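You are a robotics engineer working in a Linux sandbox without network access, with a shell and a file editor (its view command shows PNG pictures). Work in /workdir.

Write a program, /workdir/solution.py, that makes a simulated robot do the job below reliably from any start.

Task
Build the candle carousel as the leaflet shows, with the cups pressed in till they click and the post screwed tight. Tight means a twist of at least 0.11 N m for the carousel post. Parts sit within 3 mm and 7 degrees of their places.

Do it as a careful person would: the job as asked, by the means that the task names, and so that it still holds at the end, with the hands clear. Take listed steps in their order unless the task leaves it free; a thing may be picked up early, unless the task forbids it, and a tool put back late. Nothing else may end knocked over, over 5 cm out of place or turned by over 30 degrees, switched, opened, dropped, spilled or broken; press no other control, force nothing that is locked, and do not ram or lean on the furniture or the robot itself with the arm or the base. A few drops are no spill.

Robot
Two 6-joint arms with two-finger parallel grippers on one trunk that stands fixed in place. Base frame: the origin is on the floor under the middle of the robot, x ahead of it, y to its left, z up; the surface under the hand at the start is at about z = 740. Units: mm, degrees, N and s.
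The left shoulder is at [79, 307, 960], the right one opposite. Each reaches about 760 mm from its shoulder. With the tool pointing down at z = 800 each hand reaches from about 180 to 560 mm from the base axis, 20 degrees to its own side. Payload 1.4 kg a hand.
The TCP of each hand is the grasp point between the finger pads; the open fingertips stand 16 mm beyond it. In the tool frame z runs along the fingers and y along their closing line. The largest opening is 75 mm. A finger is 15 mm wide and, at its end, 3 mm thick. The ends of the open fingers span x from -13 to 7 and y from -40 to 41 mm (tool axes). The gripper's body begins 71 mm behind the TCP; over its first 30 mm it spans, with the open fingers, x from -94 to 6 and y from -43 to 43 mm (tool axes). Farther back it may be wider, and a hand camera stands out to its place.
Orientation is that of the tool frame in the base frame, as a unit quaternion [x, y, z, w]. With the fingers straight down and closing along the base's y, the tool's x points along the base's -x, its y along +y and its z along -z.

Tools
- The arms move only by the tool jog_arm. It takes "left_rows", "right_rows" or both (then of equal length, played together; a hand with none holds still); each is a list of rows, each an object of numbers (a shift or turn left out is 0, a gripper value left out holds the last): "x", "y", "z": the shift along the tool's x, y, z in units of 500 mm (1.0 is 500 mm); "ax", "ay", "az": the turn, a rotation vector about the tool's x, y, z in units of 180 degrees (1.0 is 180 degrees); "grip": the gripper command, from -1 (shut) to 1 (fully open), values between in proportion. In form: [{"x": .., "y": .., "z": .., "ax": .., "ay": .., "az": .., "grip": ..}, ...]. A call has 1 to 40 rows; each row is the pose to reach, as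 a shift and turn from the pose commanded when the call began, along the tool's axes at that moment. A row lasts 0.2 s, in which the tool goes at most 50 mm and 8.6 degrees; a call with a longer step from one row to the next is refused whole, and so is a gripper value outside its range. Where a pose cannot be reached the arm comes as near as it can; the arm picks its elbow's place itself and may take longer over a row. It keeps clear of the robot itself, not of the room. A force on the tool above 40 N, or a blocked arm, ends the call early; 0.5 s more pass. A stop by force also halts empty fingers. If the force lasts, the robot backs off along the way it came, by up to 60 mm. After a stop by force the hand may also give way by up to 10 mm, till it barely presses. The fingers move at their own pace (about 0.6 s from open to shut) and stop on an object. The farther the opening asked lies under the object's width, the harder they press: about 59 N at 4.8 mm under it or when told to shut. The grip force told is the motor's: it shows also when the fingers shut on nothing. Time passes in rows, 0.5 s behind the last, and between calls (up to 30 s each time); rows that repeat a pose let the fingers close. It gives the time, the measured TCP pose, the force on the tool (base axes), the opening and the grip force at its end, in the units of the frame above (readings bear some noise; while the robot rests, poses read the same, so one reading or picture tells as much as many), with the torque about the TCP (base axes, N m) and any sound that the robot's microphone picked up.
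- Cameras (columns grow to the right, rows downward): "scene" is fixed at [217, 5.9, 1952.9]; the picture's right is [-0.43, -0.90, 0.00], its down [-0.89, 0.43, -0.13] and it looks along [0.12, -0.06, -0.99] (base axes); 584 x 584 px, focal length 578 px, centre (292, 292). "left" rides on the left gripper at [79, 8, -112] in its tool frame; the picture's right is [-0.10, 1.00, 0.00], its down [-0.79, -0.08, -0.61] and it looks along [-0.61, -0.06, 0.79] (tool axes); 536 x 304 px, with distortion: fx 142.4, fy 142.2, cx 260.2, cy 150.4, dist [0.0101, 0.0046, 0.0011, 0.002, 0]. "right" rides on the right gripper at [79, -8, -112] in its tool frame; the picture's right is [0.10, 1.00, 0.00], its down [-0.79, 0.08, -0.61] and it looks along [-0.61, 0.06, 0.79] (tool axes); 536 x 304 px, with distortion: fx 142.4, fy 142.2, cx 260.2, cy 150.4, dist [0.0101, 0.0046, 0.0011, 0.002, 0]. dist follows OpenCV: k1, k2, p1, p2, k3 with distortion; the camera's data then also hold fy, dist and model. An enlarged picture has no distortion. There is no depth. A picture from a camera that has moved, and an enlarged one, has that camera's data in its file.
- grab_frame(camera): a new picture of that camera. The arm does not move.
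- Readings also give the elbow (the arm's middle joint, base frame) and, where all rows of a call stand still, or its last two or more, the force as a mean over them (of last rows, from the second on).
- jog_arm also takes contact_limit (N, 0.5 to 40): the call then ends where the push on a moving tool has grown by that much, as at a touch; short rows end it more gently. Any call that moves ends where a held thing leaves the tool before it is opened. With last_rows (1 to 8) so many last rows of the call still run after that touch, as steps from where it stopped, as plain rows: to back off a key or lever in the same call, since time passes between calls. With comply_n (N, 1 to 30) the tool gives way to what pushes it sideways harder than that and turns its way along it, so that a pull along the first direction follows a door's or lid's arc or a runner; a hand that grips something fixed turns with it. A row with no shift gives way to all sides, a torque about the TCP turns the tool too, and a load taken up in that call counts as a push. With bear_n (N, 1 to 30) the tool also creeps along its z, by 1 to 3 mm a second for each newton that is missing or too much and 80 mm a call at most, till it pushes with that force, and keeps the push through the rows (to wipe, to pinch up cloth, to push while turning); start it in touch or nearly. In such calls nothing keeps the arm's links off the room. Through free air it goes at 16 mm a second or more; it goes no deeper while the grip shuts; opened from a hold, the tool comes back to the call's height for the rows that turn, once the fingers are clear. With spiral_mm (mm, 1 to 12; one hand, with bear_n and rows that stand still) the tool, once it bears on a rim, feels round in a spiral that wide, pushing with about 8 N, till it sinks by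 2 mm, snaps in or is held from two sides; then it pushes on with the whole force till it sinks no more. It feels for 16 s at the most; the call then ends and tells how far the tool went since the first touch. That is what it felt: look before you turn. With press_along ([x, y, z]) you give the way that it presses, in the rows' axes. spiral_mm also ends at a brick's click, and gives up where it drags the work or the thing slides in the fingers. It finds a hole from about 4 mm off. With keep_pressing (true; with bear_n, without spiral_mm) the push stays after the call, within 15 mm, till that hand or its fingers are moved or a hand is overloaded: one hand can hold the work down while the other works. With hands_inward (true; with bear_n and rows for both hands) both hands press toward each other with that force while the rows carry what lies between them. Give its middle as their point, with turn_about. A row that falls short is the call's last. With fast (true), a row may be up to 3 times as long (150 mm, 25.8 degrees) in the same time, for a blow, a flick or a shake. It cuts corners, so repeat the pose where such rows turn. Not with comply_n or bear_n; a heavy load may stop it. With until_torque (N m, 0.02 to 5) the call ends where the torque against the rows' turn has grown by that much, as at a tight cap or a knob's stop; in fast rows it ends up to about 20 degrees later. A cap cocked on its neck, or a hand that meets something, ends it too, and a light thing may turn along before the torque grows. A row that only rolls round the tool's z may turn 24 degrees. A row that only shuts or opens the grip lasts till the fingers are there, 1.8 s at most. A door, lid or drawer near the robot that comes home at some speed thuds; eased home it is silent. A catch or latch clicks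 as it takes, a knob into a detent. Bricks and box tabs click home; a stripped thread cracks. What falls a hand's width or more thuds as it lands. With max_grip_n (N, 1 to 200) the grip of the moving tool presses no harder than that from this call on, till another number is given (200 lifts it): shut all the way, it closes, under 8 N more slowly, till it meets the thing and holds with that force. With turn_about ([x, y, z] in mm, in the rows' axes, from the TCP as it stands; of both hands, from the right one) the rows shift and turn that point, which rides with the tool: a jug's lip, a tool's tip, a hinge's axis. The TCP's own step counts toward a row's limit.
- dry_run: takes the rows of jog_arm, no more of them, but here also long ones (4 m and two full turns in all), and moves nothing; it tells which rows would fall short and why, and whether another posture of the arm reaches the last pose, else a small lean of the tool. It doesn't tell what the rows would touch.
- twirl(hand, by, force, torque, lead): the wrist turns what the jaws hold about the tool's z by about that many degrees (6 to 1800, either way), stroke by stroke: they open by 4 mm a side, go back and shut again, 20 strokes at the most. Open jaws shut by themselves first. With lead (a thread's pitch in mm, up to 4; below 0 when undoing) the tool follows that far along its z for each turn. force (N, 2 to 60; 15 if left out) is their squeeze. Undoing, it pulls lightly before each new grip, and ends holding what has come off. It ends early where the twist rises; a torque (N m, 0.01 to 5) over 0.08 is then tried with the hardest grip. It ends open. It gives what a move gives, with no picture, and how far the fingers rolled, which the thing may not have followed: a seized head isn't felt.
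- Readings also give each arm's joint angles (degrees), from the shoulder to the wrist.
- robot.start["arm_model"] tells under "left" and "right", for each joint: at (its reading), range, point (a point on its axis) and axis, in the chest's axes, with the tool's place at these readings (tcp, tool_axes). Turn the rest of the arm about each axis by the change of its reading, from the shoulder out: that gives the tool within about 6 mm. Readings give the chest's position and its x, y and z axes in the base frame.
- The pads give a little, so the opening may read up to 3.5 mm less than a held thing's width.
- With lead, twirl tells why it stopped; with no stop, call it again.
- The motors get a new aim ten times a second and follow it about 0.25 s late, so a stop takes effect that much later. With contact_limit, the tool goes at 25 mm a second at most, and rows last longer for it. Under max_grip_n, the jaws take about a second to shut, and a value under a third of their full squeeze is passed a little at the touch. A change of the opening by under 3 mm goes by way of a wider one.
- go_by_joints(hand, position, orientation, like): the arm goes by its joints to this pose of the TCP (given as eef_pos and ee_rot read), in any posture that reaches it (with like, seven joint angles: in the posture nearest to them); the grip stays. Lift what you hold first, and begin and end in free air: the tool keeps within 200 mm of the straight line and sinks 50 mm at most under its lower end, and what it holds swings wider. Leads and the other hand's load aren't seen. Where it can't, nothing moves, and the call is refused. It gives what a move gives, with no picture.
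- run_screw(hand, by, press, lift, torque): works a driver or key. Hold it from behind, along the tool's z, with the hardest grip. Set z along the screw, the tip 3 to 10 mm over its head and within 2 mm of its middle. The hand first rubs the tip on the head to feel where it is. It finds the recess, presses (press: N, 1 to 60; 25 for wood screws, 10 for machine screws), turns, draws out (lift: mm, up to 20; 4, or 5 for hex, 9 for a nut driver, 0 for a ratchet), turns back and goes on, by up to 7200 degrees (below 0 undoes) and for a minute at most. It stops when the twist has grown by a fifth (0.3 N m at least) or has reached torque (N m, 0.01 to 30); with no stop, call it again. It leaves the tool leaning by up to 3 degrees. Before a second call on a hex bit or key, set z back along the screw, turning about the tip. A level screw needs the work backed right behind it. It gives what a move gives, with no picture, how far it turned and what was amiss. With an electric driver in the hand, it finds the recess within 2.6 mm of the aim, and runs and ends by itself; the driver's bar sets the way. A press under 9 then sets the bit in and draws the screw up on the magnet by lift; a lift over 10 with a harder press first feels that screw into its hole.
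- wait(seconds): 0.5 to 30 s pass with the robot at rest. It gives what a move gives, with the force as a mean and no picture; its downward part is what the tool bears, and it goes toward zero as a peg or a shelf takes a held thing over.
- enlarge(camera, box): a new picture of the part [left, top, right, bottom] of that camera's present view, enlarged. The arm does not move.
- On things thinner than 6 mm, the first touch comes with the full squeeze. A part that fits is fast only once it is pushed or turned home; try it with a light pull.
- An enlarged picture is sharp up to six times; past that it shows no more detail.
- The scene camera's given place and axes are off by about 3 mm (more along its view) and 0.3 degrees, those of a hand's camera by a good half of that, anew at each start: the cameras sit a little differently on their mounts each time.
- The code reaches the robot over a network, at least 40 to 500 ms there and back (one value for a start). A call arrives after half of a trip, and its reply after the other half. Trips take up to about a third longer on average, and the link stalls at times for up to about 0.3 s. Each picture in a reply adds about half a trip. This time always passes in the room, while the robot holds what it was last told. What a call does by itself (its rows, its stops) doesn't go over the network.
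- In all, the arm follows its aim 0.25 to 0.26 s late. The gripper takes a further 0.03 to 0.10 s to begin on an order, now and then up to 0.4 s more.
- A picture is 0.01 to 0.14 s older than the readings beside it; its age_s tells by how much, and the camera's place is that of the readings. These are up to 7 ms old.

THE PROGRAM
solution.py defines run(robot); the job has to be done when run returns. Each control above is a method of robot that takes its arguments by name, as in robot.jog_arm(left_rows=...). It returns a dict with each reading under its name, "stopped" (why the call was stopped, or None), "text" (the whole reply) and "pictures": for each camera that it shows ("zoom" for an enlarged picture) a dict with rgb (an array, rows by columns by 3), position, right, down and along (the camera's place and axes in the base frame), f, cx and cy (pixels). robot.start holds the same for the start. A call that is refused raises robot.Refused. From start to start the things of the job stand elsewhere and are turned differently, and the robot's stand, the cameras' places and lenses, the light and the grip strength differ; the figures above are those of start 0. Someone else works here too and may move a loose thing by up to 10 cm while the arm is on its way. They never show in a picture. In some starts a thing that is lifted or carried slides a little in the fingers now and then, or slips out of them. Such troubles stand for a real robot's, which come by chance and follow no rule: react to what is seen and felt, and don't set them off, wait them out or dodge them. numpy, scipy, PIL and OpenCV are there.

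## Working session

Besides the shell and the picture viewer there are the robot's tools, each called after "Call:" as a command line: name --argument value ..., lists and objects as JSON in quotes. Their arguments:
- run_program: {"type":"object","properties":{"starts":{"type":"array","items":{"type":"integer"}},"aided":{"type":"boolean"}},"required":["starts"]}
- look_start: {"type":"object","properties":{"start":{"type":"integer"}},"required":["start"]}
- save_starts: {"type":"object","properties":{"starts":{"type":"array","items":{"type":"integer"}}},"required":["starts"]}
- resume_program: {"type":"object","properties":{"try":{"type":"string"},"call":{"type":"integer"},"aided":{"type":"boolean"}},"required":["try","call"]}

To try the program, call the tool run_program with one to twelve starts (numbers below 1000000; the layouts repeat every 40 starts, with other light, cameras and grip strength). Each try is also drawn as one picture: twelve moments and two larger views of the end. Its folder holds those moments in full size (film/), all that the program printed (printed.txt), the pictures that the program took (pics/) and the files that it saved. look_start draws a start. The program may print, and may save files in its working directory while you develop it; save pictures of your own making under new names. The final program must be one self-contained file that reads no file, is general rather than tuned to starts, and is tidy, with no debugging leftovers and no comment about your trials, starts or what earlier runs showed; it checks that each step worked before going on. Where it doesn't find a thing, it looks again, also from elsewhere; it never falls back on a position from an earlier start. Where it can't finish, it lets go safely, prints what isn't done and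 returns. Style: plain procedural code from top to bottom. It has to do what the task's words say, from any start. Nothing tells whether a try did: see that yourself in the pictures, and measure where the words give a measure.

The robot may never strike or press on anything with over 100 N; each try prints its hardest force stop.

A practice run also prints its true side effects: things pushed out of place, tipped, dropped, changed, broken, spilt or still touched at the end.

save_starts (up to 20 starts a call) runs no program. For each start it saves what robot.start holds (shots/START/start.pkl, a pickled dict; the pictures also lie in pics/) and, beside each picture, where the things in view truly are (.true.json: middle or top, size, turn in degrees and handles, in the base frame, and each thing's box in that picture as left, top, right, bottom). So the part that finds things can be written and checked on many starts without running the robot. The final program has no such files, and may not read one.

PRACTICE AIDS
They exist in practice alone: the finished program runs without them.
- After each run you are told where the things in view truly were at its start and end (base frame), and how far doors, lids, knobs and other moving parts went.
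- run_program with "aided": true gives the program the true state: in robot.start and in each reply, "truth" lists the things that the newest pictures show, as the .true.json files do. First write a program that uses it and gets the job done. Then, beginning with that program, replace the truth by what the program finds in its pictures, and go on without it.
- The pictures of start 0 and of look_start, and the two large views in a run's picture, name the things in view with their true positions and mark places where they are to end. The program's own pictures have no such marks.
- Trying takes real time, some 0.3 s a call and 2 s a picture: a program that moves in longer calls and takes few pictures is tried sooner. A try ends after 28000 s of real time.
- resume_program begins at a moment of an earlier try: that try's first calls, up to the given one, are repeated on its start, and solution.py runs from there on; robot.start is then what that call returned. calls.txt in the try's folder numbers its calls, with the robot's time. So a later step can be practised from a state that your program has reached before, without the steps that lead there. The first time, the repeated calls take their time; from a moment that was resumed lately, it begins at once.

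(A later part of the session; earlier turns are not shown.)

```bash
cd /workdir && cat src/7_hands.py
```

```text
# ---------------------------------------------------------------- watching the work

def find(thing, picture, reach=5.0, turns=()):
    """The pose and quality with which a thing shows in a picture, near where it is expected or turned by these angles."""
    pose = thing["pose"]
    level = thing["kind"] not in ("vane", "candle") and tilt_of(pose) < 4 and (thing["done"] or not thing["on"])
    prior = shift(*pose[:3, 3]) @ turn(Z, yaw_of(pose)) if level else pose
    spread = (4, 4, 1, 0.15, 0.15, 2) if level else (4, 4, 1, 1.5, 1.5, 2)
    guesses = [prior] + [prior @ turn(Z, degrees) for degrees in turns]
    for radius in np.arange(6.5, reach, 6.5):
        guesses += list(shift(*ring(radius, count=int(radius)).T) @ prior)
    return max((fit(MODELS[thing["kind"]], guess, picture, spread, 5, others(thing)) for guess in guesses),
               key=lambda result: result[1])


def measure(thing, picture, reach=5.0, turns=()):
    """Correct a thing's pose by a picture, and with it that of the carousel if it is built in; tells whether it shows."""
    pose, quality = find(thing, picture, reach, turns)
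    shows = quality > GOOD_FIT - 0.06 * (thing["kind"] == "hub")
    if shows:
        if thing["done"]:
            relocate(root_of(thing), shift(*(pose - thing["pose"])[:3, 3]) @ root_of(thing)["pose"])
        relocate(thing, pose)
    return shows


def sight(hand, thing, reach=5.0, turns=()):
    if state[hand]["load"]:
        relocate(state[hand]["load"], load_pose(hand))
    if not any(measure(thing, snap(hand, corners_of(thing), far + 3), far, turns) for far in (reach, 2 * reach)):
        thing["unsure"] = True
        raise Trouble(f"the {thing['kind']} is not where it was seen")


def load_pose(hand):
    return tool_of(hand) @ state[hand]["in hand"]


def holds(hand):
    return -4.5 < opening_of(hand) - state[hand]["width"] < 2


def sight_load(hand):
    """Find how the part sits between the fingers, where it may have slid or turned; tells whether it shows."""
    arm = state[hand]
    part = arm["load"]
    if not holds(hand):
        raise Trouble(f"the {part['kind']} has slipped from the fingers")
    relocate(part, load_pose(hand))
    picture = snap(hand, corners_of(part), 12)
    pads = picture["tool"] @ shift(z=10)
    results = []
    for slides, pitches in (((0, -5, 5), (0, -10, 10)), ((-9, -3, 3, 9), np.arange(-60, 61, 15))):
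        for x, z, pitch in zip(*grid(slides, slides, pitches)):
            guess = pads @ shift(x, 0, z) @ turn(Y, pitch) @ shift(z=-10) @ arm["in hand"]
            pose, quality = fit(MODELS[part["kind"]], guess, picture, (2, 0.6, 2, 1, 3, 1.5), 3, with_riders(part)[1:], pads)
            results.append((quality - 0.03 * bool(results), pose))
        quality, pose = max(results, key=lambda result: result[0])
        if quality > 0.7:
            break
    if quality > GOOD_FIT:
        arm["in hand"] = inv(picture["tool"]) @ pose
        relocate(part, pose)
    arm["misses"] += quality <= GOOD_FIT
    return quality > GOOD_FIT


def view(thing, distance, again=False):
    """Bring a free hand's camera over a thing; again means from elsewhere than the last times, or with the other hand.

    From straight above, a fallen cup would look the same both ways up, and an upright candle much like an empty hole.
    """
    slant = {"cup": 42 * ("cup" in state["fallen"]), "candle": 25 * (tilt_of(thing["pose"]) < 30)}.get(thing["kind"], 0)
    earlier = thing["views"] = thing["views"][-3:] if again else []
    options = []
    for hand in HANDS:
        postures = [joints for side, joints in earlier if side == hand]
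        cost, joints = viewpoint(hand, middle_of(thing), distance, postures, slant, thing)
        cost += stretch(hand, middle_of(thing), 330) / 4 + 10 * len(postures) + 1000 * bool(state[hand]["load"])
        options.append((cost, hand, joints))
    _, hand, joints = min(options, key=lambda option: option[0])
    earlier.append((hand, go_to(hand, joints)))
    return hand


def match_riders(thing, picture):
    """Turn the base or the hub to where it fits a picture best with what it carries; tells whether it shows."""
    rotor = [rider for hub in all_of("hub") if hub is not thing for rider in with_riders(hub)]
    group = [member for member in with_riders(thing) if not any(member is one for one in rotor)]
    solids = [solid for member in group for solid in moved(MODELS[member["kind"]]["solids"], inv(thing["pose"]) @ member["pose"])]
    model, turns = make_model(solids, MODELS[thing["kind"]]["holes"], 3.0), np.arange(0.0, 360, 10)
    fits = [fit(model, thing["pose"] @ turn(Z, degrees), picture, (4, 4, 2, 0.5, 0.5, 5), 6, others(*group))
            for degrees in turns]
    pose, quality = fits[np.argmax([quality for _, quality in fits] + 0.03 * np.cos(np.radians(turns)))]
    log('riders', thing["kind"], 'q %.2f' % quality, 'turn %.0f' % yaw_of(inv(thing["pose"]) @ pose))  # DEV
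    if quality > GOOD_FIT:
        relocate(thing, thing["pose"] @ turn(Z, yaw_of(inv(thing["pose"]) @ pose)))
    return quality > GOOD_FIT


def look_for(thing, reach, again=False):
    """Look at a thing from close by, and search for it this far round where it is thought to be."""
    kind, before = thing["kind"], thing["pose"]
    picture = snap(view(thing, 130 + MODELS[kind]["radius"] + 1.3 * reach, again), corners_of(thing), reach)
    if thing["on"]:
        return (kind != "hub" or match_riders(thing, picture)) and measure(thing, picture, 10)
    yaws = np.array(RESTING[kind][0][1], float)
    ways = [(shift(*-before[:2, 3]) @ before, yaws - yaws[len(yaws) // 2])]
    ways += resting_ways(kind, picture, middle_of(thing), apart_from(thing), reach) if len(with_riders(thing)) == 1 else []
    pose, quality = recognise(kind, picture, middle_of(thing), apart_from(thing), reach, ways)
    laden = kind == "base" and len(done_of("cup")) > 0
    if quality > CLUES[kind][4] - 0.25 * laden:
        relocate(thing, shift(*pose[:3, 3]) @ turn(Z, yaw_of(pose)) if kind == "base" else pose)
        if not laden or match_riders(thing, picture):
            return True
        relocate(thing, before)
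    return False


def search(thing):
    """Look for a loose thing that is not where it was seen: round about, then all over the table."""
    kind, riders = thing["kind"], with_riders(thing)
    if look_for(thing, 130) and look_for(thing, 20):
        return True
    state["fallen"].add(kind)
    if look_for(thing, 130, True) and look_for(thing, 20):
        return True
    pictures = table_pictures(0)
    things[:] = others(*riders)
    try:
        found = find_all({kind: len(all_of(kind)) + 1}, pictures)
        pose = things.pop()["pose"] if found else thing["pose"]
    finally:
        things.extend(riders)
    relocate(thing, pose)
    return found and (look_for(thing, 20) or look_for(thing, 20, True))


def on_table(part):
    """A part's pose if it had fallen straight down."""
    return shift(z=TABLE - corners_of(part)[:, 2].min()) @ part["pose"]


def come_loose(part):
    """Note that a part is out of its place with all that sat on it, and may lie any way round."""
    for rider in with_riders(part):
        rider.update(on=None, seat=None, done=False, fast=False, unsure=True)
        state["fallen"].add(rider["kind"])


def strayed(part):
    """Whether a part that does not show in its place is found elsewhere; if so, it is noted there."""
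    state["fallen"].add(part["kind"])
    double = add_thing(part["kind"], on_table(part))
    try:
        found = search(double)
    finally:
        things[:] = others(double)
    if found:
        come_loose(part)
        part["pose"] = double["pose"]
    return found


def measure_neighbours(part):
    """From where a part was last looked at, measure the things so close to it that they bear on how it can be taken."""
    hand, balls = part["views"][-1][0], part_balls(part["kind"], part["pose"])
    for thing in others(part, *all_of("leaflet")):
        if not thing["on"] and model_gaps(balls.T[None, :3], balls[:, 3], placed([thing]), 35)[0] < 35:
            measure(thing, snap(hand, corners_of(thing), 18), 15)


def inspect(thing):
    """Find a thing's pose anew, searching for it if it has gone."""
    if not look_for(thing, 20, thing["failures"] > 0):
        if thing["on"]:
            root = root_of(thing)
            if not look_for(root, 20):
                look_for(root, 130, True)
            if not (look_for(thing, 20, True) or look_for(thing, 20, True)):
                strayed(thing)
        elif not (look_for(thing, 20, True) or search(thing)):
            raise Trouble(f"a {thing['kind']} was not found")
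    if thing["kind"] in PARTS and not thing["on"]:
        measure_neighbours(thing)
    thing["unsure"] = False


def check_seat(hand, part):
    """Look whether a part sits in its seat, from where the hand is or else from other places; if not, it is to do again."""
    kind, seen_amiss = part["kind"], 0
    mark = part if kind == "hub" else part["on"]
    for attempt in range(4):
        if attempt:
            hand = view(part, 190, attempt > 1)
        if measure(mark, snap(hand, corners_of(mark), 13), 10):
            if mark is part:
                return
            goal = seat_pose(kind, part["on"], part["seat"])
            relocate(part, goal @ turn(Z, yaw_of(inv(goal) @ part["pose"])) if kind != "vane" else goal @ DROOP)
            pose, quality = find(part, snap(hand, corners_of(part)), 8)
            error = inv(goal) @ pose
            log('sits', kind, 'q %.2f' % quality, error[:3, 3], 'tilt %.1f' % tilt_of(error))  # DEV
            sits = norm(error[:2, 3]) < 5 and abs(error[2, 3]) < PARTS[kind]["within"] and tilt_of(error) < 10
            if quality > GOOD_FIT and sits:
                return
            seen_amiss += quality > 0.8
    if seen_amiss > 1:
        come_loose(part)
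    elif not strayed(part):
        return
    raise Trouble(f"a {kind} does not sit well")


# ---------------------------------------------------------------- taking and placing

def approach(hand, part, grasp, width, hover):
    """Bring the open fingers round a part, correcting by the camera on the way down."""
    set_fingers(hand, width + FINGER_ROOM)
    go_to(hand, joints_for(hand, raised(part["pose"] @ grasp, hover)))
    state[hand].update(width=width, hover=hover, top=tool_of(hand)[2, 3])
    sight(hand, part, 10)
    settle(hand, raised(part["pose"] @ grasp, hover - 4), 3, 25)
    settle(hand, raised(part["pose"] @ grasp, 14), 3)
    if screened(part, put(tool_of(hand), [state[hand]["mount"][:3, 3]]))[0] < 0.7:
        sight(hand, part)
    settle(hand, part["pose"] @ grasp, 1.0)


def rise(hand):
    """Go back up to the height from which the hand came down, or as far as the arm reaches."""
    top, state[hand]["top"] = state[hand]["top"], None
    if top is not None:
        path = line_to(hand, raised(tool_of(hand), max(0.0, top - tool_of(hand)[2, 3])))
        drive(hand, path[joint_room(hand, path) > 0], 12.0)


def clasp(hand, part):
    set_fingers(hand, 0)
    if not holds(hand):
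        raise Trouble(f"the fingers missed the {part['kind']}")


def unclasp(hand):
    relax(hand)
    state[hand]["load"] = None
    set_fingers(hand, state[hand]["width"] + FINGER_ROOM)


def comes_along(hand, rack, slot, aside):
    """Whether the camera shows that a rack has been lifted and taken aside by the slot this far from its middle."""
    picture = snap(hand, put(rack["pose"], slab((slot - 70, slot + 70), (-20, 30), (0, 45))))
    far_end = -np.copysign(RACK_END, slot)
    along, share = grid((0, -5, 5), (0, 0.5, 1))
    swing = np.degrees(share * aside / (slot - far_end))
    guesses = rack["pose"] @ shift(far_end + along) @ turn(Z, swing) @ turn(Y, -1.4 * swing) @ shift(-far_end)
    pose, quality = max((fit(MODELS[rack["kind"]], guess, picture, (3, 3, 3, 3, 2, 2), 5, others(rack))
                         for guess in guesses), key=lambda result: result[1])
    log('rack q %.2f' % quality, (put(inv(rack["pose"]) @ pose, [(slot, 0, 26)]) - [slot, 0, 26])[0].round(1));overlay(picture, [(MODELS[rack["kind"]], pose)], f"{picture.get('id', 0):04d}_0_rack {quality:.2f}")  # DEV
    return quality > 0.3 and put(inv(rack["pose"]) @ pose, [(slot, 0, 26)])[0, Y] > aside / 2


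def draw_out(hand, vane, rack):
    """Ease a vane out of its slot with a wobble; drawn straight, it may jam there and take the rack along."""
    grasp, peg = inv(vane["pose"]) @ tool_of(hand), put(vane["pose"], [(0, 0, -6)])[0]
    slot = RACK_SLOTS[np.argmin(abs(RACK_SLOTS - put(inv(rack["pose"]), [peg])[0, X]))]
    relocate(rack, shift(*peg) @ turn(Z, yaw_of(rack["pose"])) @ shift(-slot, 0, -19.6))
    upright = shift(*peg) @ turn(Z, yaw_of(vane["pose"])) @ turn(Y, 1.5)
    start, phase, aside = upright @ shift(z=6) @ grasp, np.linspace(0, 1, 33)[1:], 13
    move(hand, start, 3.0)
    for wobble in (2.5, 4, 5.5):
        roll, pitch, yaw = wobble * np.sin(2 * np.pi * np.outer((3, 4, 5), phase))
        poses = shift(z=13 * phase) @ upright @ turn(X, roll) @ turn(Y, pitch) @ turn(Z, yaw) @ shift(z=6)
        drive(hand, reachable(hand, joints_for(hand, poses @ grasp)), 6.0)
        move(hand, shift(z=20) @ start, 4.0)
        move(hand, shift(*aside * rack["pose"][:2, Y], 20) @ start, 4.0)
        vane["pose"] = tool_of(hand) @ inv(grasp)
        if not comes_along(hand, rack, slot, aside):
            return
        move(hand, shift(z=20) @ start, 4.0)
        move(hand, start, 3.0)
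    vane.update(pose=tool_of(hand) @ inv(grasp), unsure=True)
    raise Trouble("a vane sticks in its rack")


def pick(hand, part, grasp, width, hover):
    approach(hand, part, grasp, width, hover)
    clasp(hand, part)
    for rack in all_of("vane rack") if part["kind"] == "vane" and tilt_of(part["pose"]) < 12 else ():
        if np.all(abs(put(inv(rack["pose"]), [part["pose"][:3, 3]])[0] - [0, 0, 26]) < [RACK_END, 20, 8]):
            draw_out(hand, part, rack)
    part.update(on=None, seat=None)
    state[hand].update({"load": part, "in hand": inv(grasp), "misses": 0})
    state.update({"hub turns": 0, "clicked": False})
    rise(hand)
    sight_load(hand)


def bring_over(hand, goal):
    arm = state[hand]
    go_to(hand, joints_for(hand, raised(goal @ inv(arm["in hand"]), arm["hover"])))
    arm["top"] = tool_of(hand)[2, 3]


def set_down(hand, goal):
    """Put the part in the hand on the table, by feel if it does not show."""
    arm = state[hand]
    part = arm["load"]
    bring_over(hand, goal)
    sight_load(hand)
    settle(hand, raised(goal @ inv(arm["in hand"]), 8), 2.5, 12 + 5 * arm["misses"])
    move(hand, goal @ inv(arm["in hand"]), 3.0, 1.5)
    relocate(part, shift(*(load_pose(hand) - goal)[:2, 3]) @ goal)
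    part["moves"] += 1
    unclasp(hand)
    rise(hand)


def nudge(part, hand, start, end, outcome):
    """With shut fingers, sweep a part that cannot be taken as it lies a little way along the table."""
    part["moves"] += 1
    set_fingers(hand, 0, 10)
    go_to(hand, joints_for(hand, raised(start, 35)))
    planned = middle_of(part)
    measure(part, snap(hand, corners_of(part), 13), 10)
    error = shift(*middle_of(part) - planned)
    state[hand].update(width=0.0, top=tool_of(hand)[2, 3])
    part["unsure"] = True
    settle(hand, error @ start, 2.0)
    move(hand, error @ end, 6.0)
    move(hand, error @ shift(*(start - end)[:3, 3] / 5) @ end)
    relocate(part, outcome)
    rise(hand)


def peek(hand, post):
    """The hub in the hand hides the post, so swing the arm aside for a look, ending with its play on the way back."""
    arm = state[hand]
    move(hand, shift(z=arm["top"] - tool_of(hand)[2, 3]) @ tool_of(hand))
    joints = joints_of(hand)
    swings = np.outer([-1, 1], np.eye(6)[0]) * np.degrees(80 / norm((post["pose"] - arm_root(hand))[:2, 3]))
    swings = np.vstack([swings, joints_for(hand, shift(*ring(80, count=12).T) @ tool_of(hand)) - joints])
    swings = swings[joint_room(hand, joints + 1.3 * swings) > 0]
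    gaps = gaps_at(hand, joints + 1.3 * swings, carried_by(hand), others(arm["load"]))[:, 0]
    ahead, beside, _ = put(inv(tool_at(hand, joints + swings)), [middle_of(post)])[:, 0].T
    hidden = lack(np.maximum(ahead, abs(beside)), 70) - ahead / 20
    swing = swings[np.argmin(hidden + 20 * lack(gaps, 15) + norm(swings[:, 1:], axis=1) / 3)]
    drive(hand, [joints + 1.3 * swing, joints + swing], 20.0)
    try:
        sight(hand, post["on"], 10)
        sight(hand, post)
    finally:
        drive(hand, [joints], 20.0)


def line_up(hand, support, seat, height, within, reach=5.0):
    """Hold the part this high above its seat, correcting by what the camera shows of its support."""
    for attempt in range(4):
        if support["kind"] != "post":
            sight(hand, support, reach)
        elif not attempt:
            peek(hand, support)
        goal = support["pose"] @ shift(z=height) @ seat
        error = as_step(inv(goal) @ load_pose(hand))
        if norm(error[:2]) < within and abs(error[2]) < 3 and norm(error[3:]) < 2:
            return
        move(hand, goal @ inv(state[hand]["in hand"]))


def height_over(hand, support, seat, force):
    """How far the pressed part is above its seat; for the post, which must not be let go too early, the camera tells."""
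    pose, quality = find(support, snap(hand, corners_of(support))) if support["kind"] == "base" else (None, 0)
    log('height by readings %.1f' % ((load_pose(hand) - support["pose"] @ seat)[2, 3] + ARM_FLEX * force))  # DEV
    if quality > GOOD_FIT:
        return (load_pose(hand) - pose @ seat)[2, 3]
    return (load_pose(hand) - support["pose"] @ seat)[2, 3] + ARM_FLEX * force


def push_home(hand, part, support, seat):
    """Lower the part into its seat and press it; tells whether it went in, as a cup shows by its click.

    The soft arm gives way sideways when it is sent deeper than it can go, so it is aimed anew at the height reached.
    """
    kind = part["kind"]
    goal = support["pose"] @ seat @ inv(state[hand]["in hand"])
    move(hand, goal, 3.0, 0.0)
    for force in PARTS[kind]["push"] * np.array([1, 1.4, 1.8]):
        gap = (tool_of(hand) - goal)[2, 3]
        if gap > 2.5:
            move(hand, shift(z=gap - 1) @ goal, 3.0, 0.0)
        drive(hand, [], 3.0, force)
        part["fast"] = kind == "cup" and state["clicked"]
        height = np.nan if kind == "cup" else height_over(hand, support, seat, force)
        log('pushed', kind, force, 'gap %.1f height %.1f' % (gap, height), 'clicks', state["clicked"], state["reading"][hand + "_contact_force"])  # DEV
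        if part["fast"] or -8 < height < PARTS[kind]["within"]:
            return True
    return False


def insert(hand, goal, support, number):
    """Put the part in the hand into a seat; if it catches on the rim, lift it and try again a little aside."""
    arm = state[hand]
    part = arm["load"]
    kind, seat = part["kind"], inv(support["pose"]) @ goal
    low = PARTS[kind]["depth"] + 7
    bring_over(hand, goal)
    sight_load(hand)
    line_up(hand, support, seat, arm["hover"] - 4, 2.5, 10)
    for aside in shift(*np.vstack([np.zeros((2, 3)), ring(2.0, count=4)]).T):
        move(hand, support["pose"] @ shift(z=low) @ seat @ inv(arm["in hand"]))
        if not sight_load(hand):
            raise Trouble(f"the {kind} does not show between the fingers")
        line_up(hand, support, aside @ seat, low, 0.8)
        if push_home(hand, part, support, aside @ seat):
            unclasp(hand)
            relocate(part, support["pose"] @ seat)
            part.update(on=support, seat=number, done=kind != "post")
            rise(hand)
            return
        relax(hand)
    arm["misses"] += 1
    support["unsure"] = True
    raise Trouble(f"the {kind} does not go into its seat")


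def stroke(hand, thing, grasps, force, **options):
    """Take hold of a thing, turn it along a row of grasps and let go.

    Tells whether the twist rose and stopped the turn, and how far the hand hung back as it set off, before that is felt.
    """
    clasp(hand, thing)
    tools = thing["pose"] @ grasps
    path = reachable(hand, joints_for(hand, shift(*(tool_of(hand) - tools[0])[:3, 3]) @ tools))
    drive(hand, path[1:3], 4.0, force)
    lag = as_step(tool_of(hand) @ inv(tool_at(hand, path[:3][-1])))[5]
    stopped = follow(hand, path[3:], 4.0, force, **options)
    unclasp(hand)
    if stopped and "torque" not in stopped:
        raise Trouble(f"the {hand} arm was stopped: {stopped}")
    return bool(stopped), lag


def screw(post):
    """Turn the post home stroke by stroke, pressing so that the base stays put, till the twist rises twice running."""
    base = post["on"]
    hand, grasps, width = plan_stroke(post, -200)
    log('strokes', hand, len(grasps), tilt_of(grasps[0]))  # DEV
    approach(hand, post, grasps[0], width, HOVER["post"])
    tight = 0
    for _ in range(3 + 450 // len(grasps)):
        yaw = yaw_of(base["pose"])
        stopped, lag = stroke(hand, post, grasps, 14.0, until_torque=0.18)
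        sight(hand, base, 8, np.arange(-45.0, 45, 7.5))
        slip = wrap(yaw_of(base["pose"]) - yaw)
        tight = tight + 1 if stopped or abs(slip) > 10 else tight + 0.5 if lag > 1.8 else 0
        post["pose"] = post["pose"] @ turn(Z, -slip)
        sight(hand, post)
        height = (post["pose"] - base["pose"])[2, 3]
        log('stroke', 'stopped' * bool(stopped), 'lag %.1f slip %.1f' % (lag, slip), 'height %.1f' % height)  # DEV
        if tight >= 2 and height < 2:
            post.update(pose=base["pose"].copy(), done=True, fast=True)
            rise(hand)
            return
        path = reachable(hand, joints_for(hand, post["pose"] @ grasps))
        drive(hand, path[np.argmin(norm(path - joints_of(hand), axis=1))::-1], 20.0)
        sight(hand, post)
        settle(hand, post["pose"] @ grasps[0], 1.5)
    raise Trouble("the post does not get tight")


def turn_hub(hub, degrees):
    state["hub turns"] += 1
    hand, grasps, width = plan_stroke(hub, degrees)
    approach(hand, hub, grasps[0], width, HOVER["hub"])
    hub["unsure"] = True
    stroke(hand, hub, grasps, 0.0)
    relocate(hub, hub["pose"] @ grasps[-1] @ inv(grasps[0]))
    hub["unsure"] = False
    rise(hand)
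    sight(hand, hub, 5, (-8, 8))
```

```bash
cd /workdir && cat src/8_job.py
```

```text
# ---------------------------------------------------------------- the job

def carry_carousel():
    """Take the carousel to where the arms work better, if there is such a place and it is seen to be free."""
    base, seen = all_of("base")[0], []
    while plan := plan_carry(base):
        hand, grasp, width, hover, goal = plan
        near = [thing for thing in others(base, *seen) if thing["kind"] in PARTS and not thing["on"]
                and norm((middle_of(thing) - goal[:3, 3])[:2]) < 220]
        for thing in near:
            inspect(thing)
        seen += near
        if not near:
            log('carry', hand, base["pose"][:2, 3], goal[:2, 3], tilt_of(grasp))  # DEV
            state["carousel goal"] = goal
            pick(hand, base, grasp, width, hover)
            deliver(hand)
            return


def deliver(hand):
    """Take what is in the hand to its seat and see that it sits there, or put it on the table."""
    part = state[hand]["load"]
    goal, seat = (state["carousel goal"], None) if part["kind"] == "base" else plan_delivery(hand)
    if seat is None:
        set_down(hand, goal)
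        part["unsure"] = True
        return
    insert(hand, goal, *seat)
    if part["done"] and not part["fast"]:
        check_seat(hand, part)


def advance(kind):
    """Do the next thing toward building in the parts of this kind."""
    base, loaded = all_of("base")[0], [hand for hand in HANDS if state[hand]["load"]]
    inspected = [thing for thing in things if thing["unsure"] and not is_held(thing) and (thing["done"] or not loaded)]
    for thing in inspected:
        inspect(thing)
    if loaded:
        return deliver(loaded[0])
    waiting = [part for part in all_of(kind) if not part["done"]]
    if not free_seats(kind):
        return None
    if not waiting:
        state["fallen"].add(kind)
        if not find_all({kind: len(all_of(kind)) + 1}, table_pictures(0)):
            raise Trouble(f"a {kind} was not found")
        return None
    part = state["part"] = min(waiting, key=lambda part: (part["failures"] // 2, -part["moves"],
                                                          norm(middle_of(part) - middle_of(base))))
    if kind == "post" and part["on"] is base:
        return screw(part)
    if not done_of("hub") and state["carried for"].count(kind) < 2 + part["failures"] // 2:
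        state["carried for"].append(kind)
        return carry_carousel()
    part = (None if done_of("hub") else hemmed_in()) or part
    part = state["part"] = in_the_way(part) or part
    if not state["hub turns"] and not any(part is thing for thing in inspected):
        inspect(part)
    if sweep := plan_nudge(part):
        return nudge(part, *sweep)
    hand, grasp, width, degrees = plan_pick(part)
    if degrees:
        return turn_hub(all_of("hub")[0], degrees)
    pick(hand, part, grasp, width, HOVER[part["kind"]])
    return deliver(hand)


def is_held(thing):
    return any(state[hand]["load"] is root_of(thing) for hand in HANDS)


def note_fall(part):
    """Note where a part that has slipped out is likely to be: in a seat that was right below it, or on the table."""
    kind = part["kind"]
    part["unsure"] = True
    for support, number in free_seats(kind) if kind == state["step"] and (kind != "cup" or state["clicked"]) else ():
        seat = seat_pose(kind, support, number)
        error = inv(seat) @ part["pose"]
        if norm(error[:2, 3]) < 5 and error[2, 3] < PARTS[kind]["depth"] + 10 and tilt_of(error) < 10:
            relocate(part, seat @ turn(Z, yaw_of(error)))
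            part.update(on=support, seat=number, done=kind != "post", fast=kind == "cup")
            return
    relocate(part, on_table(part))
    state["fallen"].add(kind)


def recover():
    """After a mishap: take the push off, note where it happened and what has slipped out, and get the hands clear."""
    call("wait", seconds=2)
    state["hub turns"] = 0
    for hand in HANDS:
        arm = state[hand]
        part = arm["load"]
        relax(hand)
        if arm["top"] is not None:
            arm["barred"].append(joints_of(hand))
        if part and not holds(hand):
            relocate(part, load_pose(hand))
            note_fall(part)
            arm["load"] = None
        if not arm["load"] and arm["top"] is not None:
            unclasp(hand)
        rise(hand)


def attempt(step, *arguments):
    """Take a step; tells whether it went without a mishap."""
    try:
        step(*arguments)
        return True
    except (Trouble, ValueError, state["robot"].Refused) as trouble:
        state["last trouble"] = str(trouble)
        log('TROUBLE', trouble, __import__("traceback").format_exc() * isinstance(trouble, ValueError))  # DEV
        return False


def build(kind):
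    """Build in all parts of one kind; tells whether that worked."""
    state["step"], mishaps = kind, 0
    for _ in range(30 + 16 * PARTS[kind]["count"]):
        if len(done_of(kind)) == PARTS[kind]["count"] or not free_seats(kind) or mishaps > 12:
            break
        before = len(done_of(kind))
        if not attempt(advance, kind):
            mishaps += 1
            (state["part"] or all_of("base")[0])["failures"] += 1
            attempt(recover)
        if len(done_of(kind)) > before:
            mishaps = 0
            for hand in HANDS:
                state[hand]["barred"].clear()
        checkpoint(kind)  # DEV
    return len(done_of(kind)) == PARTS[kind]["count"]


def review():
    """Look the loosely sitting parts over once more; one that is out of place is to do again."""
    hub = all_of("hub")[0]
    inspect(hub)
    for part in done_of("vane") + done_of("candle"):
        check_seat(min(HANDS, key=lambda hand: norm(tool_of(hand)[:3, 3] - middle_of(hub))), part)


def clear_hand(hand):
    """Put down what the hand still holds, and take it out of the way."""
    part = state[hand]["load"]
    if part:
        set_down(hand, state["carousel goal"] if part["kind"] == "base" else plan_set_aside(hand))
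    park(hand)


def run(robot):
    set_up(robot)
    if any(attempt(survey) for _ in range(3)):
        for _ in range(4):
            if not all(build(kind) for kind in PARTS):
                break
            if attempt(review) and all(len(done_of(kind)) == part["count"] for kind, part in PARTS.items()):
                break
    for hand in HANDS:
        if not attempt(clear_hand, hand):
            attempt(recover)
            attempt(clear_hand, hand)
    missing = [f"{part['count'] - len(done_of(kind))} x {kind}" for kind, part in PARTS.items()
               if len(done_of(kind)) < part["count"]]
    print(f"Not built in: {', '.join(missing)} ({state['last trouble']})." if missing else "The carousel is built.")
```

```bash
cd /workdir && cat src/6_plan.py
```

```text
# ---------------------------------------------------------------- choosing grasps

PAD = np.array([(-6, 0, 16), (4.7, 0, 16), (6.3, 0, 14), (6.3, 0, -12), (-29, 0, -12), (-8, 0, 14)])
FINGER_ROOM = 12.0      # how much wider than the part the fingers open
NUDGE = 45.0            # how far a part that cannot be taken is swept
HARD = 90.0             # the cost above which a part is hard to take
REGRASP = 25.0          # the cost of putting a part down to take it another way


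def pinches(kind, frame, width, floor, depth=9.5, leans=np.arange(-50, 111, 10)):
    """Grasps (tool pose, width) that close along a frame's y and lean from its -z, the fingertips above a floor."""
    tools = pointing(0, leans.astype(float)) @ shift(1, 0, -depth)
    tools = frame @ shift(z=np.maximum(0, floor - put(tools, PAD)[..., 2].min(1))) @ tools
    balls = np.vstack([finger_balls(width + 2), finger_balls(width + FINGER_ROOM), BODY_BALLS,
                       CAMERA_BALLS + [0, 0, 0, 18]])
    gaps = model_gaps(centres_of(tools, balls), balls[:, 3], [(MODELS[kind], np.eye(4))])
    return [(tool, width) for tool in tools[gaps > 0.3]]


def rod_pinches(kind, heights, width):
    """From the top end, and across the rod so shallowly that it can be taken lying."""
    grasps = pinches(kind, shift(z=heights[0]), width, -20)
    for height in heights:
        for pitch, leans in ((90, np.arange(0, 61, 15)), (-90, np.arange(-60, 1, 15))):
            grasps += pinches(kind, shift(z=height) @ turn(Y, pitch), width, 1.8 - width / 2, leans=leans)
    return grasps


def vane_pinches():
    """Across the block's ends at the two corners that the blade leaves free, across its sides, and from top to peg."""
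    grasps = []
    for flip in turn(Z, np.array([0.0, 180])):
        for corner in (shift(0, -2.5, 15) @ turn(X, 35), shift(0, 2.5, 7) @ turn(X, 215)):
            grasps += pinches("vane", corner @ turn(Z, 90) @ flip, 16, -2.3, 11, np.arange(-50, 86, 7.5))
        grasps += pinches("vane", shift(-1, 0, 10) @ flip, 12, -7, leans=np.arange(-30, 61, 15))
        for rest, _ in RESTING["vane"][:2]:
            middle = put(rest, [(0, 0, 3)])[0]
            grasps += pinches("vane", inv(rest) @ shift(*middle[:2], TABLE + 5) @ flip, 31, -3.5, 12, np.arange(-10, 51, 15))
    return grasps


RIM = shift(38, 0, -8.5) @ turn(Y, 90) @ turn(Z, np.array([90.0, -90]))      # where a hub on its back is taken
GRASPS = {
    "base": pinches("base", shift(z=8), 7.4, -5.5, leans=np.arange(-30, 51, 10)),
    "post": rod_pinches("post", (146, 90, 35), 20),
    "cup": pinches("cup", shift(z=8), 20.8, -6.5) + pinches("cup", shift(z=12), 20.8, -6.5, leans=np.arange(42, 58, 3))
    + pinches("cup", shift(z=-10) @ turn(X, 180), 15.8, -3.5, 12),
    "candle": rod_pinches("candle", [48], 12.5),
    "hub": pinches("hub", shift(z=15), 22, -12) + pinches("hub", shift(z=22), 22, -6.5, leans=np.arange(-20, 41, 10))
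    + [grasp for frame in RIM for grasp in pinches("hub", frame, 17, -6, leans=np.arange(-30, 46, 15))],
    "vane": vane_pinches(),
}
# How high above its goal the hand waits and looks.
HOVER = {"base": 40, "post": 62, "cup": 35, "candle": 45, "hub": 55, "vane": 35}
# The parts in the leaflet's order: how many, what they go on, their seats there, how deep they go in,
# how hard they are pressed, and how near the seat they must then be.
PARTS = {
    "post": dict(count=1, support="base", seats=[shift(z=4.5)], depth=8, push=3, within=2.5),
    "cup": dict(count=4, support="base", seats=CUP_HOLES @ shift(z=6), depth=6, push=14, within=0),
    "candle": dict(count=4, support="cup", seats=[shift(z=2)], depth=14, push=4, within=5),
    "hub": dict(count=1, support="post", seats=[shift(z=181)], depth=30, push=5, within=5),
    "vane": dict(count=6, support="hub", seats=SOCKETS, depth=12, push=4, within=3),
}
# The ways in which parts are put on the table, and ways from which they topple into the first of these when let go.
PUT_DOWN = {"post": [resting(0), resting(11.5, 90)], "cup": [rest for rest, _ in RESTING["cup"]],
            "candle": [resting(0), resting(6.5, 90)], "hub": [resting(17)],
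            "vane": [rest for rest, _ in RESTING["vane"][:3]]}
TOPPLING = {"hub": [resting(41.3, 40)], "vane": [resting(12, 0, -25), resting(16.1, -8, -125), resting(17.1, -8, -131)]}


def lack(value, wanted):
    return np.maximum(wanted - value, 0)


def rate(hand, tools, width, hover, around):
    """The cost of coming down to each of these tool poses; it rises steeply near the limits of what can be done."""
    cost = np.full(len(tools), np.inf)
    balls = hand_balls(hand, width + FINGER_ROOM)
    height = np.min(tools[:, 2, :3] @ balls[:, :3].T - balls[:, 3], 1) + tools[:, 2, 3] - TABLE
    downward = np.flatnonzero((tools[:, Z, Z] < 0.05) & (abs(tools[:, Z, Y]) < 0.85) & (height > -1.5))
    for some in np.array_split(downward, 1 + len(downward) // 1000):
        joints = joints_for(hand, np.array([raised(tools[some], share * hover) for share in (0, 0.45, 1)]))
        room = joint_room(hand, joints).min(0)
        some, joints, room = some[room > 1], joints[:, room > 1], room[room > 1]
        if len(some):
            gap, height = gaps_at(hand, joints.reshape(-1, 6), balls, around, far=8).reshape(3, -1, 2).min(0).T
            sight = tools[some, :3, :3] @ (state[hand]["mount"][:3, 3] - [0, 0, 10])
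            slant = np.degrees(np.arccos(sight[:, 2] / norm(sight, axis=1)))
            comfort = (lack(room, 14) ** 2 / 4 + 3 * lack(gap, 8) + lack(40, slant) ** 2 / 40 + 80 * tools[some, Z, Y] ** 2
                       + (180 - tilt_of(tools[some])) ** 2 / 150 + abs(joints[0, :, 4:] - [90, 0]).sum(1) / 30)
            risk = 20 * (lack(room, 5) + lack(gap, 0.8) + lack(height, -0.3))
            camera = put(raised(tools[some], hover), [state[hand]["mount"][:3, 3]])[:, 0]
            risk += 60 * behind(SHELF["planes"][0], camera, put(tools[some], [(0, 0, 10)])[:, 0], 0.0)
            risk += sum(40 * (norm(joints - posture, axis=2).min(0) < 10) for posture in state[hand]["barred"])
            cost[some] = np.where(np.minimum(gap, height) > -1.5, comfort + risk, np.inf)
    return cost


def rate_grasps(hand, kind, grasps, poses, around):
    """For each pose of a part and each grasp, the least cost and its tool pose; round parts may be taken from any side."""
    frames, widths = map(np.array, zip(*grasps))
    spins = turn(Z, np.arange(0.0, 1 if kind == "vane" else 360, 15))
    tools = (np.array(poses)[:, None] @ spins)[:, None] @ frames[:, None]
    cost = np.empty(tools.shape[:3])
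    for width in set(widths):
        alike = tools[:, widths == width]
        cost[:, widths == width] = rate(hand, alike.reshape(-1, 4, 4), width, HOVER[kind], around).reshape(alike.shape[:3])
    return cost.min(2), np.take_along_axis(tools, cost.argmin(2)[..., None, None, None], 2)[:, :, 0]


def done_of(kind):
    return [thing for thing in all_of(kind) if thing["done"]]


def free_seats(kind):
    """The supports and seat numbers that wait for a part of this kind; vanes go in clockwise, to leave room for the hand."""
    def taken(support, number):
        return any(part["on"] is support and part["seat"] == number for part in done_of(kind))

    seats = [(support, number) for support in done_of(PARTS[kind]["support"]) for number in range(len(PARTS[kind]["seats"]))
             if not taken(support, number)]
    return [(hub, number) for hub, number in seats if kind == "vane" and taken(hub, (number + 1) % 6)] or seats


def seat_pose(kind, support, number):
    return support["pose"] @ PARTS[kind]["seats"][number]


def rate_seats(hand, part, grasps):
    """To press hard, the soft arm is sent well below the seat, where it must still keep clear of the shelf."""
    kind = part["kind"]
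    around = others(part) + [dict(kind="shelf", pose=shift(-5, 0, 40))] * (kind == "cup")
    return rate_grasps(hand, kind, grasps, [seat_pose(kind, *seat) for seat in free_seats(kind)], around)


def rate_finishes(part):
    """For each hand and grasp, the least cost of seating the part, and the turn of the hub that this takes."""
    turns = np.arange(-180.0, 180, 15) if part["kind"] == "vane" and state["hub turns"] < 4 else np.zeros(1)
    support = all_of(PARTS[part["kind"]]["support"])[0]
    pose, costs = support["pose"], []
    for degrees in turns:
        relocate(support, pose @ turn(Z, degrees))
        costs.append([rate_seats(hand, part, GRASPS[part["kind"]])[0].min(0) for hand in HANDS])
    relocate(support, pose)
    costs = np.array(costs) + np.where(turns == 0, 0, 8 + abs(turns) / 30)[:, None, None]
    return costs.min(0), turns[costs.argmin(0)]


def table_spots(thing, margin):
    """Places this far within the table's edges, and how much room each has all round once the thing is away."""
    spots = np.column_stack(grid(np.arange(220.0, 600, 20), np.arange(-500.0, 501, 20), [TABLE + 10]))
    low, high = state["table seen"]
    spots = spots[np.all((spots[:, :2] > low + margin) & (spots[:, :2] < high - margin), 1)]
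    shelf = SHELF, shift(z=TABLE - SHELF["corners"][:, 2].min())
    return spots, model_gaps(spots[..., None], np.zeros(1), placed(apart_from(thing)) + [shelf], 150)


def stretch(hand, points, easy):
    """A rough cost of working at each of these points; up to the easy distance from the shoulder it is nothing."""
    distance = norm((points - arm_root(hand)[:3, 3])[..., :2], axis=-1)
    return (lack(easy, distance) ** 2 + lack(distance, 300) ** 2) / 400


def crowding(spots, point):
    """A rough cost of having the carousel and a loose part this close together."""
    return lack(norm((spots - point)[:, :2], axis=1), 190) ** 2 / 100


def part_gaps(part, poses):
    balls = part_balls(part["kind"], np.eye(4))
    return model_gaps(centres_of(poses, balls), balls[:, 3], placed(others(part)))


def table_poses(part):
    """Poses for putting a part down at roomy spots handy for one arm or both; also each one's way of lying and gap."""
    kind, model = part["kind"], MODELS[part["kind"]]
    spots, room = table_spots(part, model["radius"] + 20)
    left, right = (stretch(hand, spots, 330) for hand in HANDS)
    common = (norm(spots - middle_of(part), axis=1) / 100 + crowding(spots, all_of("base")[0]["pose"][:3, 3])
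              + 3 * lack(room, min(model["radius"], 60) + 30))
    chosen, poses, ways = [], [], []
    for cost in [left, right, left + right] * 2:
        chosen.append(spots[np.argmin(cost + common + 1000 * sum(norm(spots - spot, axis=1) < 100 for spot in chosen))])
    for way, rest in enumerate(PUT_DOWN[kind] + TOPPLING.get(kind, [])):
        upright = kind != "vane" and abs(rest[2, 2]) > 0.99
        for pose in turn(Z, np.arange(0.0, 1 if upright else 360, 20 if kind == "vane" else 45)) @ rest:
            poses += [shift(*(spot - put(pose, [model["middle"]])[0])[:2]) @ pose for spot in chosen]
            ways += [way] * len(chosen)
    return np.array(poses), np.array(ways), part_gaps(part, np.array(poses))


def rate_detours(part, finishes):
    """The cost of going on from each grasp by way of the table, the table poses, and the cost from each of these."""
    poses, ways, gaps = table_poses(part)
    reach, _ = rate_picks(part, poses)
    detours, toppling = finishes, ways >= len(PUT_DOWN[part["kind"]])
    for _ in range(4):
        onward = (reach + np.minimum(finishes, detours)[:, None]).min((0, 2))
        onward[toppling] = np.resize(onward[ways == 0], toppling.sum()) + 10
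        onward[gaps < 8] = np.inf
        detours = REGRASP + (reach + onward[:, None]).min(1)
    return detours, poses[gaps >= 8], onward[gaps >= 8]


def grounded(part):
    """A part's pose, with the small error in height taken out if it lies on the table."""
    gap = corners_of(part)[:, 2].min() - TABLE
    return shift(z=-gap if gap < 4 else 0) @ part["pose"]


def rate_picks(part, poses):
    """For each hand, pose of the part and grasp, the cost of taking it, and the tool pose."""
    kind = part["kind"]
    return map(np.array, zip(*(rate_grasps(hand, kind, GRASPS[kind], poses, others(part)) for hand in HANDS)))


def pick_cost(part, around):
    """The least cost of taking a part as it lies among these things."""
    return min(rate_grasps(hand, part["kind"], GRASPS[part["kind"]], [grounded(part)], around)[0].min() for hand in HANDS)


def hemmed_in():
    """A vane that could hardly be taken any more once the carousel stands finished, if there is one."""
    finished = dict(kind="carousel", pose=all_of("base")[0]["pose"])
    near = [vane for vane in all_of("vane") if vane["moves"] + vane["failures"] < 2
            and norm((middle_of(vane) - finished["pose"][:3, 3])[:2]) < 300]
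    return next((vane for vane in near if pick_cost(vane, others(vane) + [finished]) > HARD), None)


def in_the_way(part):
    """A loose part that is better moved before this one is taken, if there is one."""
    cost = pick_cost(part, others(part))
    near = [thing for thing in others(part) if thing["kind"] in PARTS and not thing["done"]
            and thing["moves"] + thing["failures"] < 2 and norm(middle_of(thing) - middle_of(part)) < 250]
    least = pick_cost(part, others(part, *near)) if cost > HARD else cost
    if not least < cost - 30:
        return None
    for thing in list(near):
        rest = [other for other in near if other is not thing]
        near = rest if pick_cost(part, others(part, *rest)) < least + 10 else near
    return min(near, key=lambda thing: pick_cost(thing, others(thing)))


def plan_pick(part):
    """The hand, grasp and width to take a part with, and how far to turn the hub before that."""
    grasps, pose = GRASPS[part["kind"]], grounded(part)
    picks, tools = rate_picks(part, [pose])
    picks = picks[:, 0] + dice.uniform(0, min(4 * part["failures"] + part["moves"] ** 2, 20), picks[:, 0].shape)
    finishes, turns = rate_finishes(part) if part["kind"] == state["step"] else np.zeros((2, *picks.shape))
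    onward = finishes
    if np.min(picks + finishes) > picks.min() + REGRASP + 15:
        onward = np.minimum(finishes, rate_detours(part, finishes)[0])
    if not np.isfinite(picks + onward).any():
        raise Trouble(f"no way was found to take the {part['kind']} to its place")
    side, k = np.unravel_index(np.argmin(picks + onward), picks.shape)
    degrees = turns[side, k] if onward[side, k] == finishes[side, k] else 0
    log('plan', part["kind"], HANDS[side], k, 'pick %.0f onward %.0f finish %.0f best pick %.0f best finish %.0f' % (picks[side, k], onward[side, k], finishes[side, k], picks.min(), finishes.min()), 'turn', degrees, 'tilts', round(180 - tilt_of(tools[side, 0, k])), round(180 - tilt_of(grasps[k][0])))  # DEV
    return HANDS[side], inv(pose) @ tools[side, 0, k], grasps[k][1], degrees


def plan_nudge(part):
    """Hand, first and last tool pose and likely outcome of sweeping one end of a part along the table; None if needless."""
    as_it_lies = pick_cost(part, others(part))
    if part["on"] or corners_of(part)[:, 2].min() > TABLE + 6 or as_it_lies < HARD + 40 * (part["moves"] - part["failures"]):
        return None
    middle, sizes, angle = cv2.minAreaRect(corners_of(part)[:, :2].astype(np.float32))
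    half = abs(sizes[0] - sizes[1]) / 2 + 1
    end, way = grid((0, 180), np.arange(0.0, 360, 30))
    ends = shift(*middle, TABLE + 3) @ turn(Z, angle + 90 * (sizes[1] > sizes[0]) + end) @ shift(half)
    swing = np.degrees(np.arctan2(NUDGE * np.sin(np.radians(way)), 2 * half))
    variants = [ends @ turn(Z, way) @ shift(share * NUDGE) @ turn(Z, share * swing + askew - way) @ inv(ends) @ grounded(part)
                for share, askew in ((1, 0), (0.7, -10), (0.7, 10))]
    outcomes = variants[0]
    picks = np.mean([np.minimum(next(rate_picks(part, poses)).min((0, 2)), 200) for poses in variants], 0)
    remote = np.min([stretch(hand, outcomes[:, :3, 3], 330) for hand in HANDS], 0) + 3 * lack(outcomes[:, X, 3], 260)
    afterwards = picks + remote / 3 + 10 * lack(part_gaps(part, outcomes), 8)
    k, back, azimuth, lean = grid(np.arange(len(way)), np.arange(12, 70, 8), np.arange(-120, 121, 20), np.arange(-45, 46, 15))
    sweeps = (ends @ turn(Z, way))[k] @ shift(np.linspace(-back, NUDGE - 15, 3))
    tools = shift(*np.moveaxis(sweeps[..., :3, 3], -1, 0)) @ pointing(azimuth, lean) @ shift(z=-15)
    tools[..., Z, 3] += 0.1 * abs(lean)
    stages = list(zip(tools, (things, others(part), others(part))))
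    costs = np.array([np.mean([rate(hand, stage, -FINGER_ROOM, 35, around) for stage, around in stages], 0) for hand in HANDS])
    total = costs + back + (afterwards + dice.uniform(0, 10 * part["moves"], len(way)))[k]
    side, best = np.unravel_index(total.argmin(), total.shape)
    if not costs[side, best] + picks[k[best]] < as_it_lies:
        return None
    log('nudge', part["kind"], middle_of(part), HANDS[side], 'cost %.0f' % costs[side, best], 'pick then %.0f' % picks[k[best]], end[k[best]], way[k[best]], back[best], lean[best])  # DEV
    return HANDS[side], tools[0, best], tools[-1, best], outcomes[k[best]]


def plan_put_down(hand, poses, onward):
    """The cost and pose of the best of the table poses for the part in the hand; it may be let go a little above."""
    arm = state[hand]
    lifts = np.array([0.0, 2, 4, 7, 11])
    costs, tools = rate_grasps(hand, arm["load"]["kind"], [(inv(arm["in hand"]), arm["width"])],
                               (shift(z=lifts)[:, None] @ poses).reshape(-1, 4, 4), others(arm["load"]))
    costs = costs[:, 0] + (np.minimum(onward, 1000) + lifts[:, None] ** 2).ravel()
    return costs.min(), tools[costs.argmin(), 0] @ arm["in hand"]


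def plan_set_aside(hand):
    """A pose on the table for the part in the hand, if possible lying the usual way."""
    poses, ways, gaps = table_poses(state[hand]["load"])
    cost, pose = plan_put_down(hand, poses, 50 * lack(gaps, 8) + 30 * (ways > 0))
    if not np.isfinite(cost):
        raise Trouble(f"no way was found to put the {state[hand]['load']['kind']} anywhere")
    return pose


def plan_delivery(hand):
    """Where to take the part in the hand: its pose there, and the seat, or None if it must go by way of the table."""
    arm = state[hand]
    part = arm["load"]
    if part["kind"] != state["step"] or not free_seats(part["kind"]):
        return plan_set_aside(hand), None
    costs, tools = rate_seats(hand, part, [(inv(arm["in hand"]), arm["width"])])
    costs = costs[:, 0] + dice.uniform(0, min(4 * part["failures"], 20), len(costs)) + 40 * arm["misses"]
    best = costs.argmin()
    log('seat costs', costs.round())  # DEV
    if costs[best] > 70:
        cost, pose = plan_put_down(hand, *rate_detours(part, rate_finishes(part)[0])[1:])
        log('table cost', cost.round(), pose[:3, 3], yaw_of(pose).round(), tilt_of(pose).round())  # DEV
        if cost + REGRASP + 15 < costs[best]:
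            return pose, None
    if not np.isfinite(costs[best]):
        return plan_set_aside(hand), None
    return tools[best, 0] @ arm["in hand"], free_seats(part["kind"])[best]


def plan_stroke(thing, degrees):
    """The hand and the row of grasps round a thing's axis that turn it by this much, or as far as is comfortable."""
    kind = thing["kind"]
    spins = turn(Z, np.arange(0.0, 360, 5) * np.sign(degrees))
    options = [(hand, grasp, width) for hand in HANDS for grasp, width in GRASPS[kind] if tilt_of(grasp) > 125]
    costs = np.array([rate(hand, thing["pose"] @ spins @ grasp, width, HOVER[kind], others(thing))
                      for hand, grasp, width in options])
    choices = []
    for steps in range(min(3, round(abs(degrees) / 5)), round(abs(degrees) / 5) + 1):
        worst = np.max([np.roll(costs, -k, 1) for k in range(steps + 1)], 0)
        choices.append((worst.min() + 12 * abs(degrees) / 5 / steps, steps, *np.unravel_index(worst.argmin(), worst.shape)))
    cost, steps, option, first = min(choices)
    if not np.isfinite(cost):
        raise Trouble(f"the {kind} cannot be turned where it stands")
    hand, grasp, width = options[option]
    return hand, np.roll(spins, -first, 0)[:steps + 1] @ grasp, width


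def plan_carry(base):
    """Hand, grasp, width, hover and goal for taking the carousel to where the arms work better; None if it stands well."""
    spots, room = table_spots(base, 110)
    spots = np.vstack([base["pose"][:3, 3], spots[room >= 110]])
    costs = []
    for kind in PARTS:
        costs += [np.min([stretch(hand, spots, 390) + stretch(hand, middle_of(part), 500) for hand in HANDS], 0)
                  for part in all_of(kind) if not part["done"]]
    costs = np.mean(costs, 0) + norm((spots - spots[0])[:, :2], axis=1) / 100
    for part in things:
        if part["kind"] == "vane" or part["kind"] in PARTS and not part["on"] and middle_of(part)[X] < 230:
            costs += crowding(spots, np.maximum(middle_of(part), [250, -np.inf, 0])) / 2
    kind = "post" if done_of("post") else "base"
    for k in np.argsort(costs)[:10]:
        if costs[k] < costs[0] - 5:
            goal = shift(*(spots[k] - spots[0])[:2]) @ base["pose"]
            around = others(*done_of("post"))
            rated = [rate_grasps(hand, kind, GRASPS[kind], [base["pose"]], around) for hand in HANDS]
            ends = [rate_grasps(hand, kind, GRASPS[kind], [goal], apart_from(base)) for hand in HANDS]
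            total = np.array([start[0][0] + end[0][0] for start, end in zip(rated, ends)])
            if total.min() < 80:
                side, g = np.unravel_index(total.argmin(), total.shape)
                grasp = inv(base["pose"]) @ rated[side][1][0, g]
                return HANDS[side], grasp, GRASPS[kind][g][1], HOVER[kind], ends[side][1][0, g] @ inv(grasp)
    return None
```

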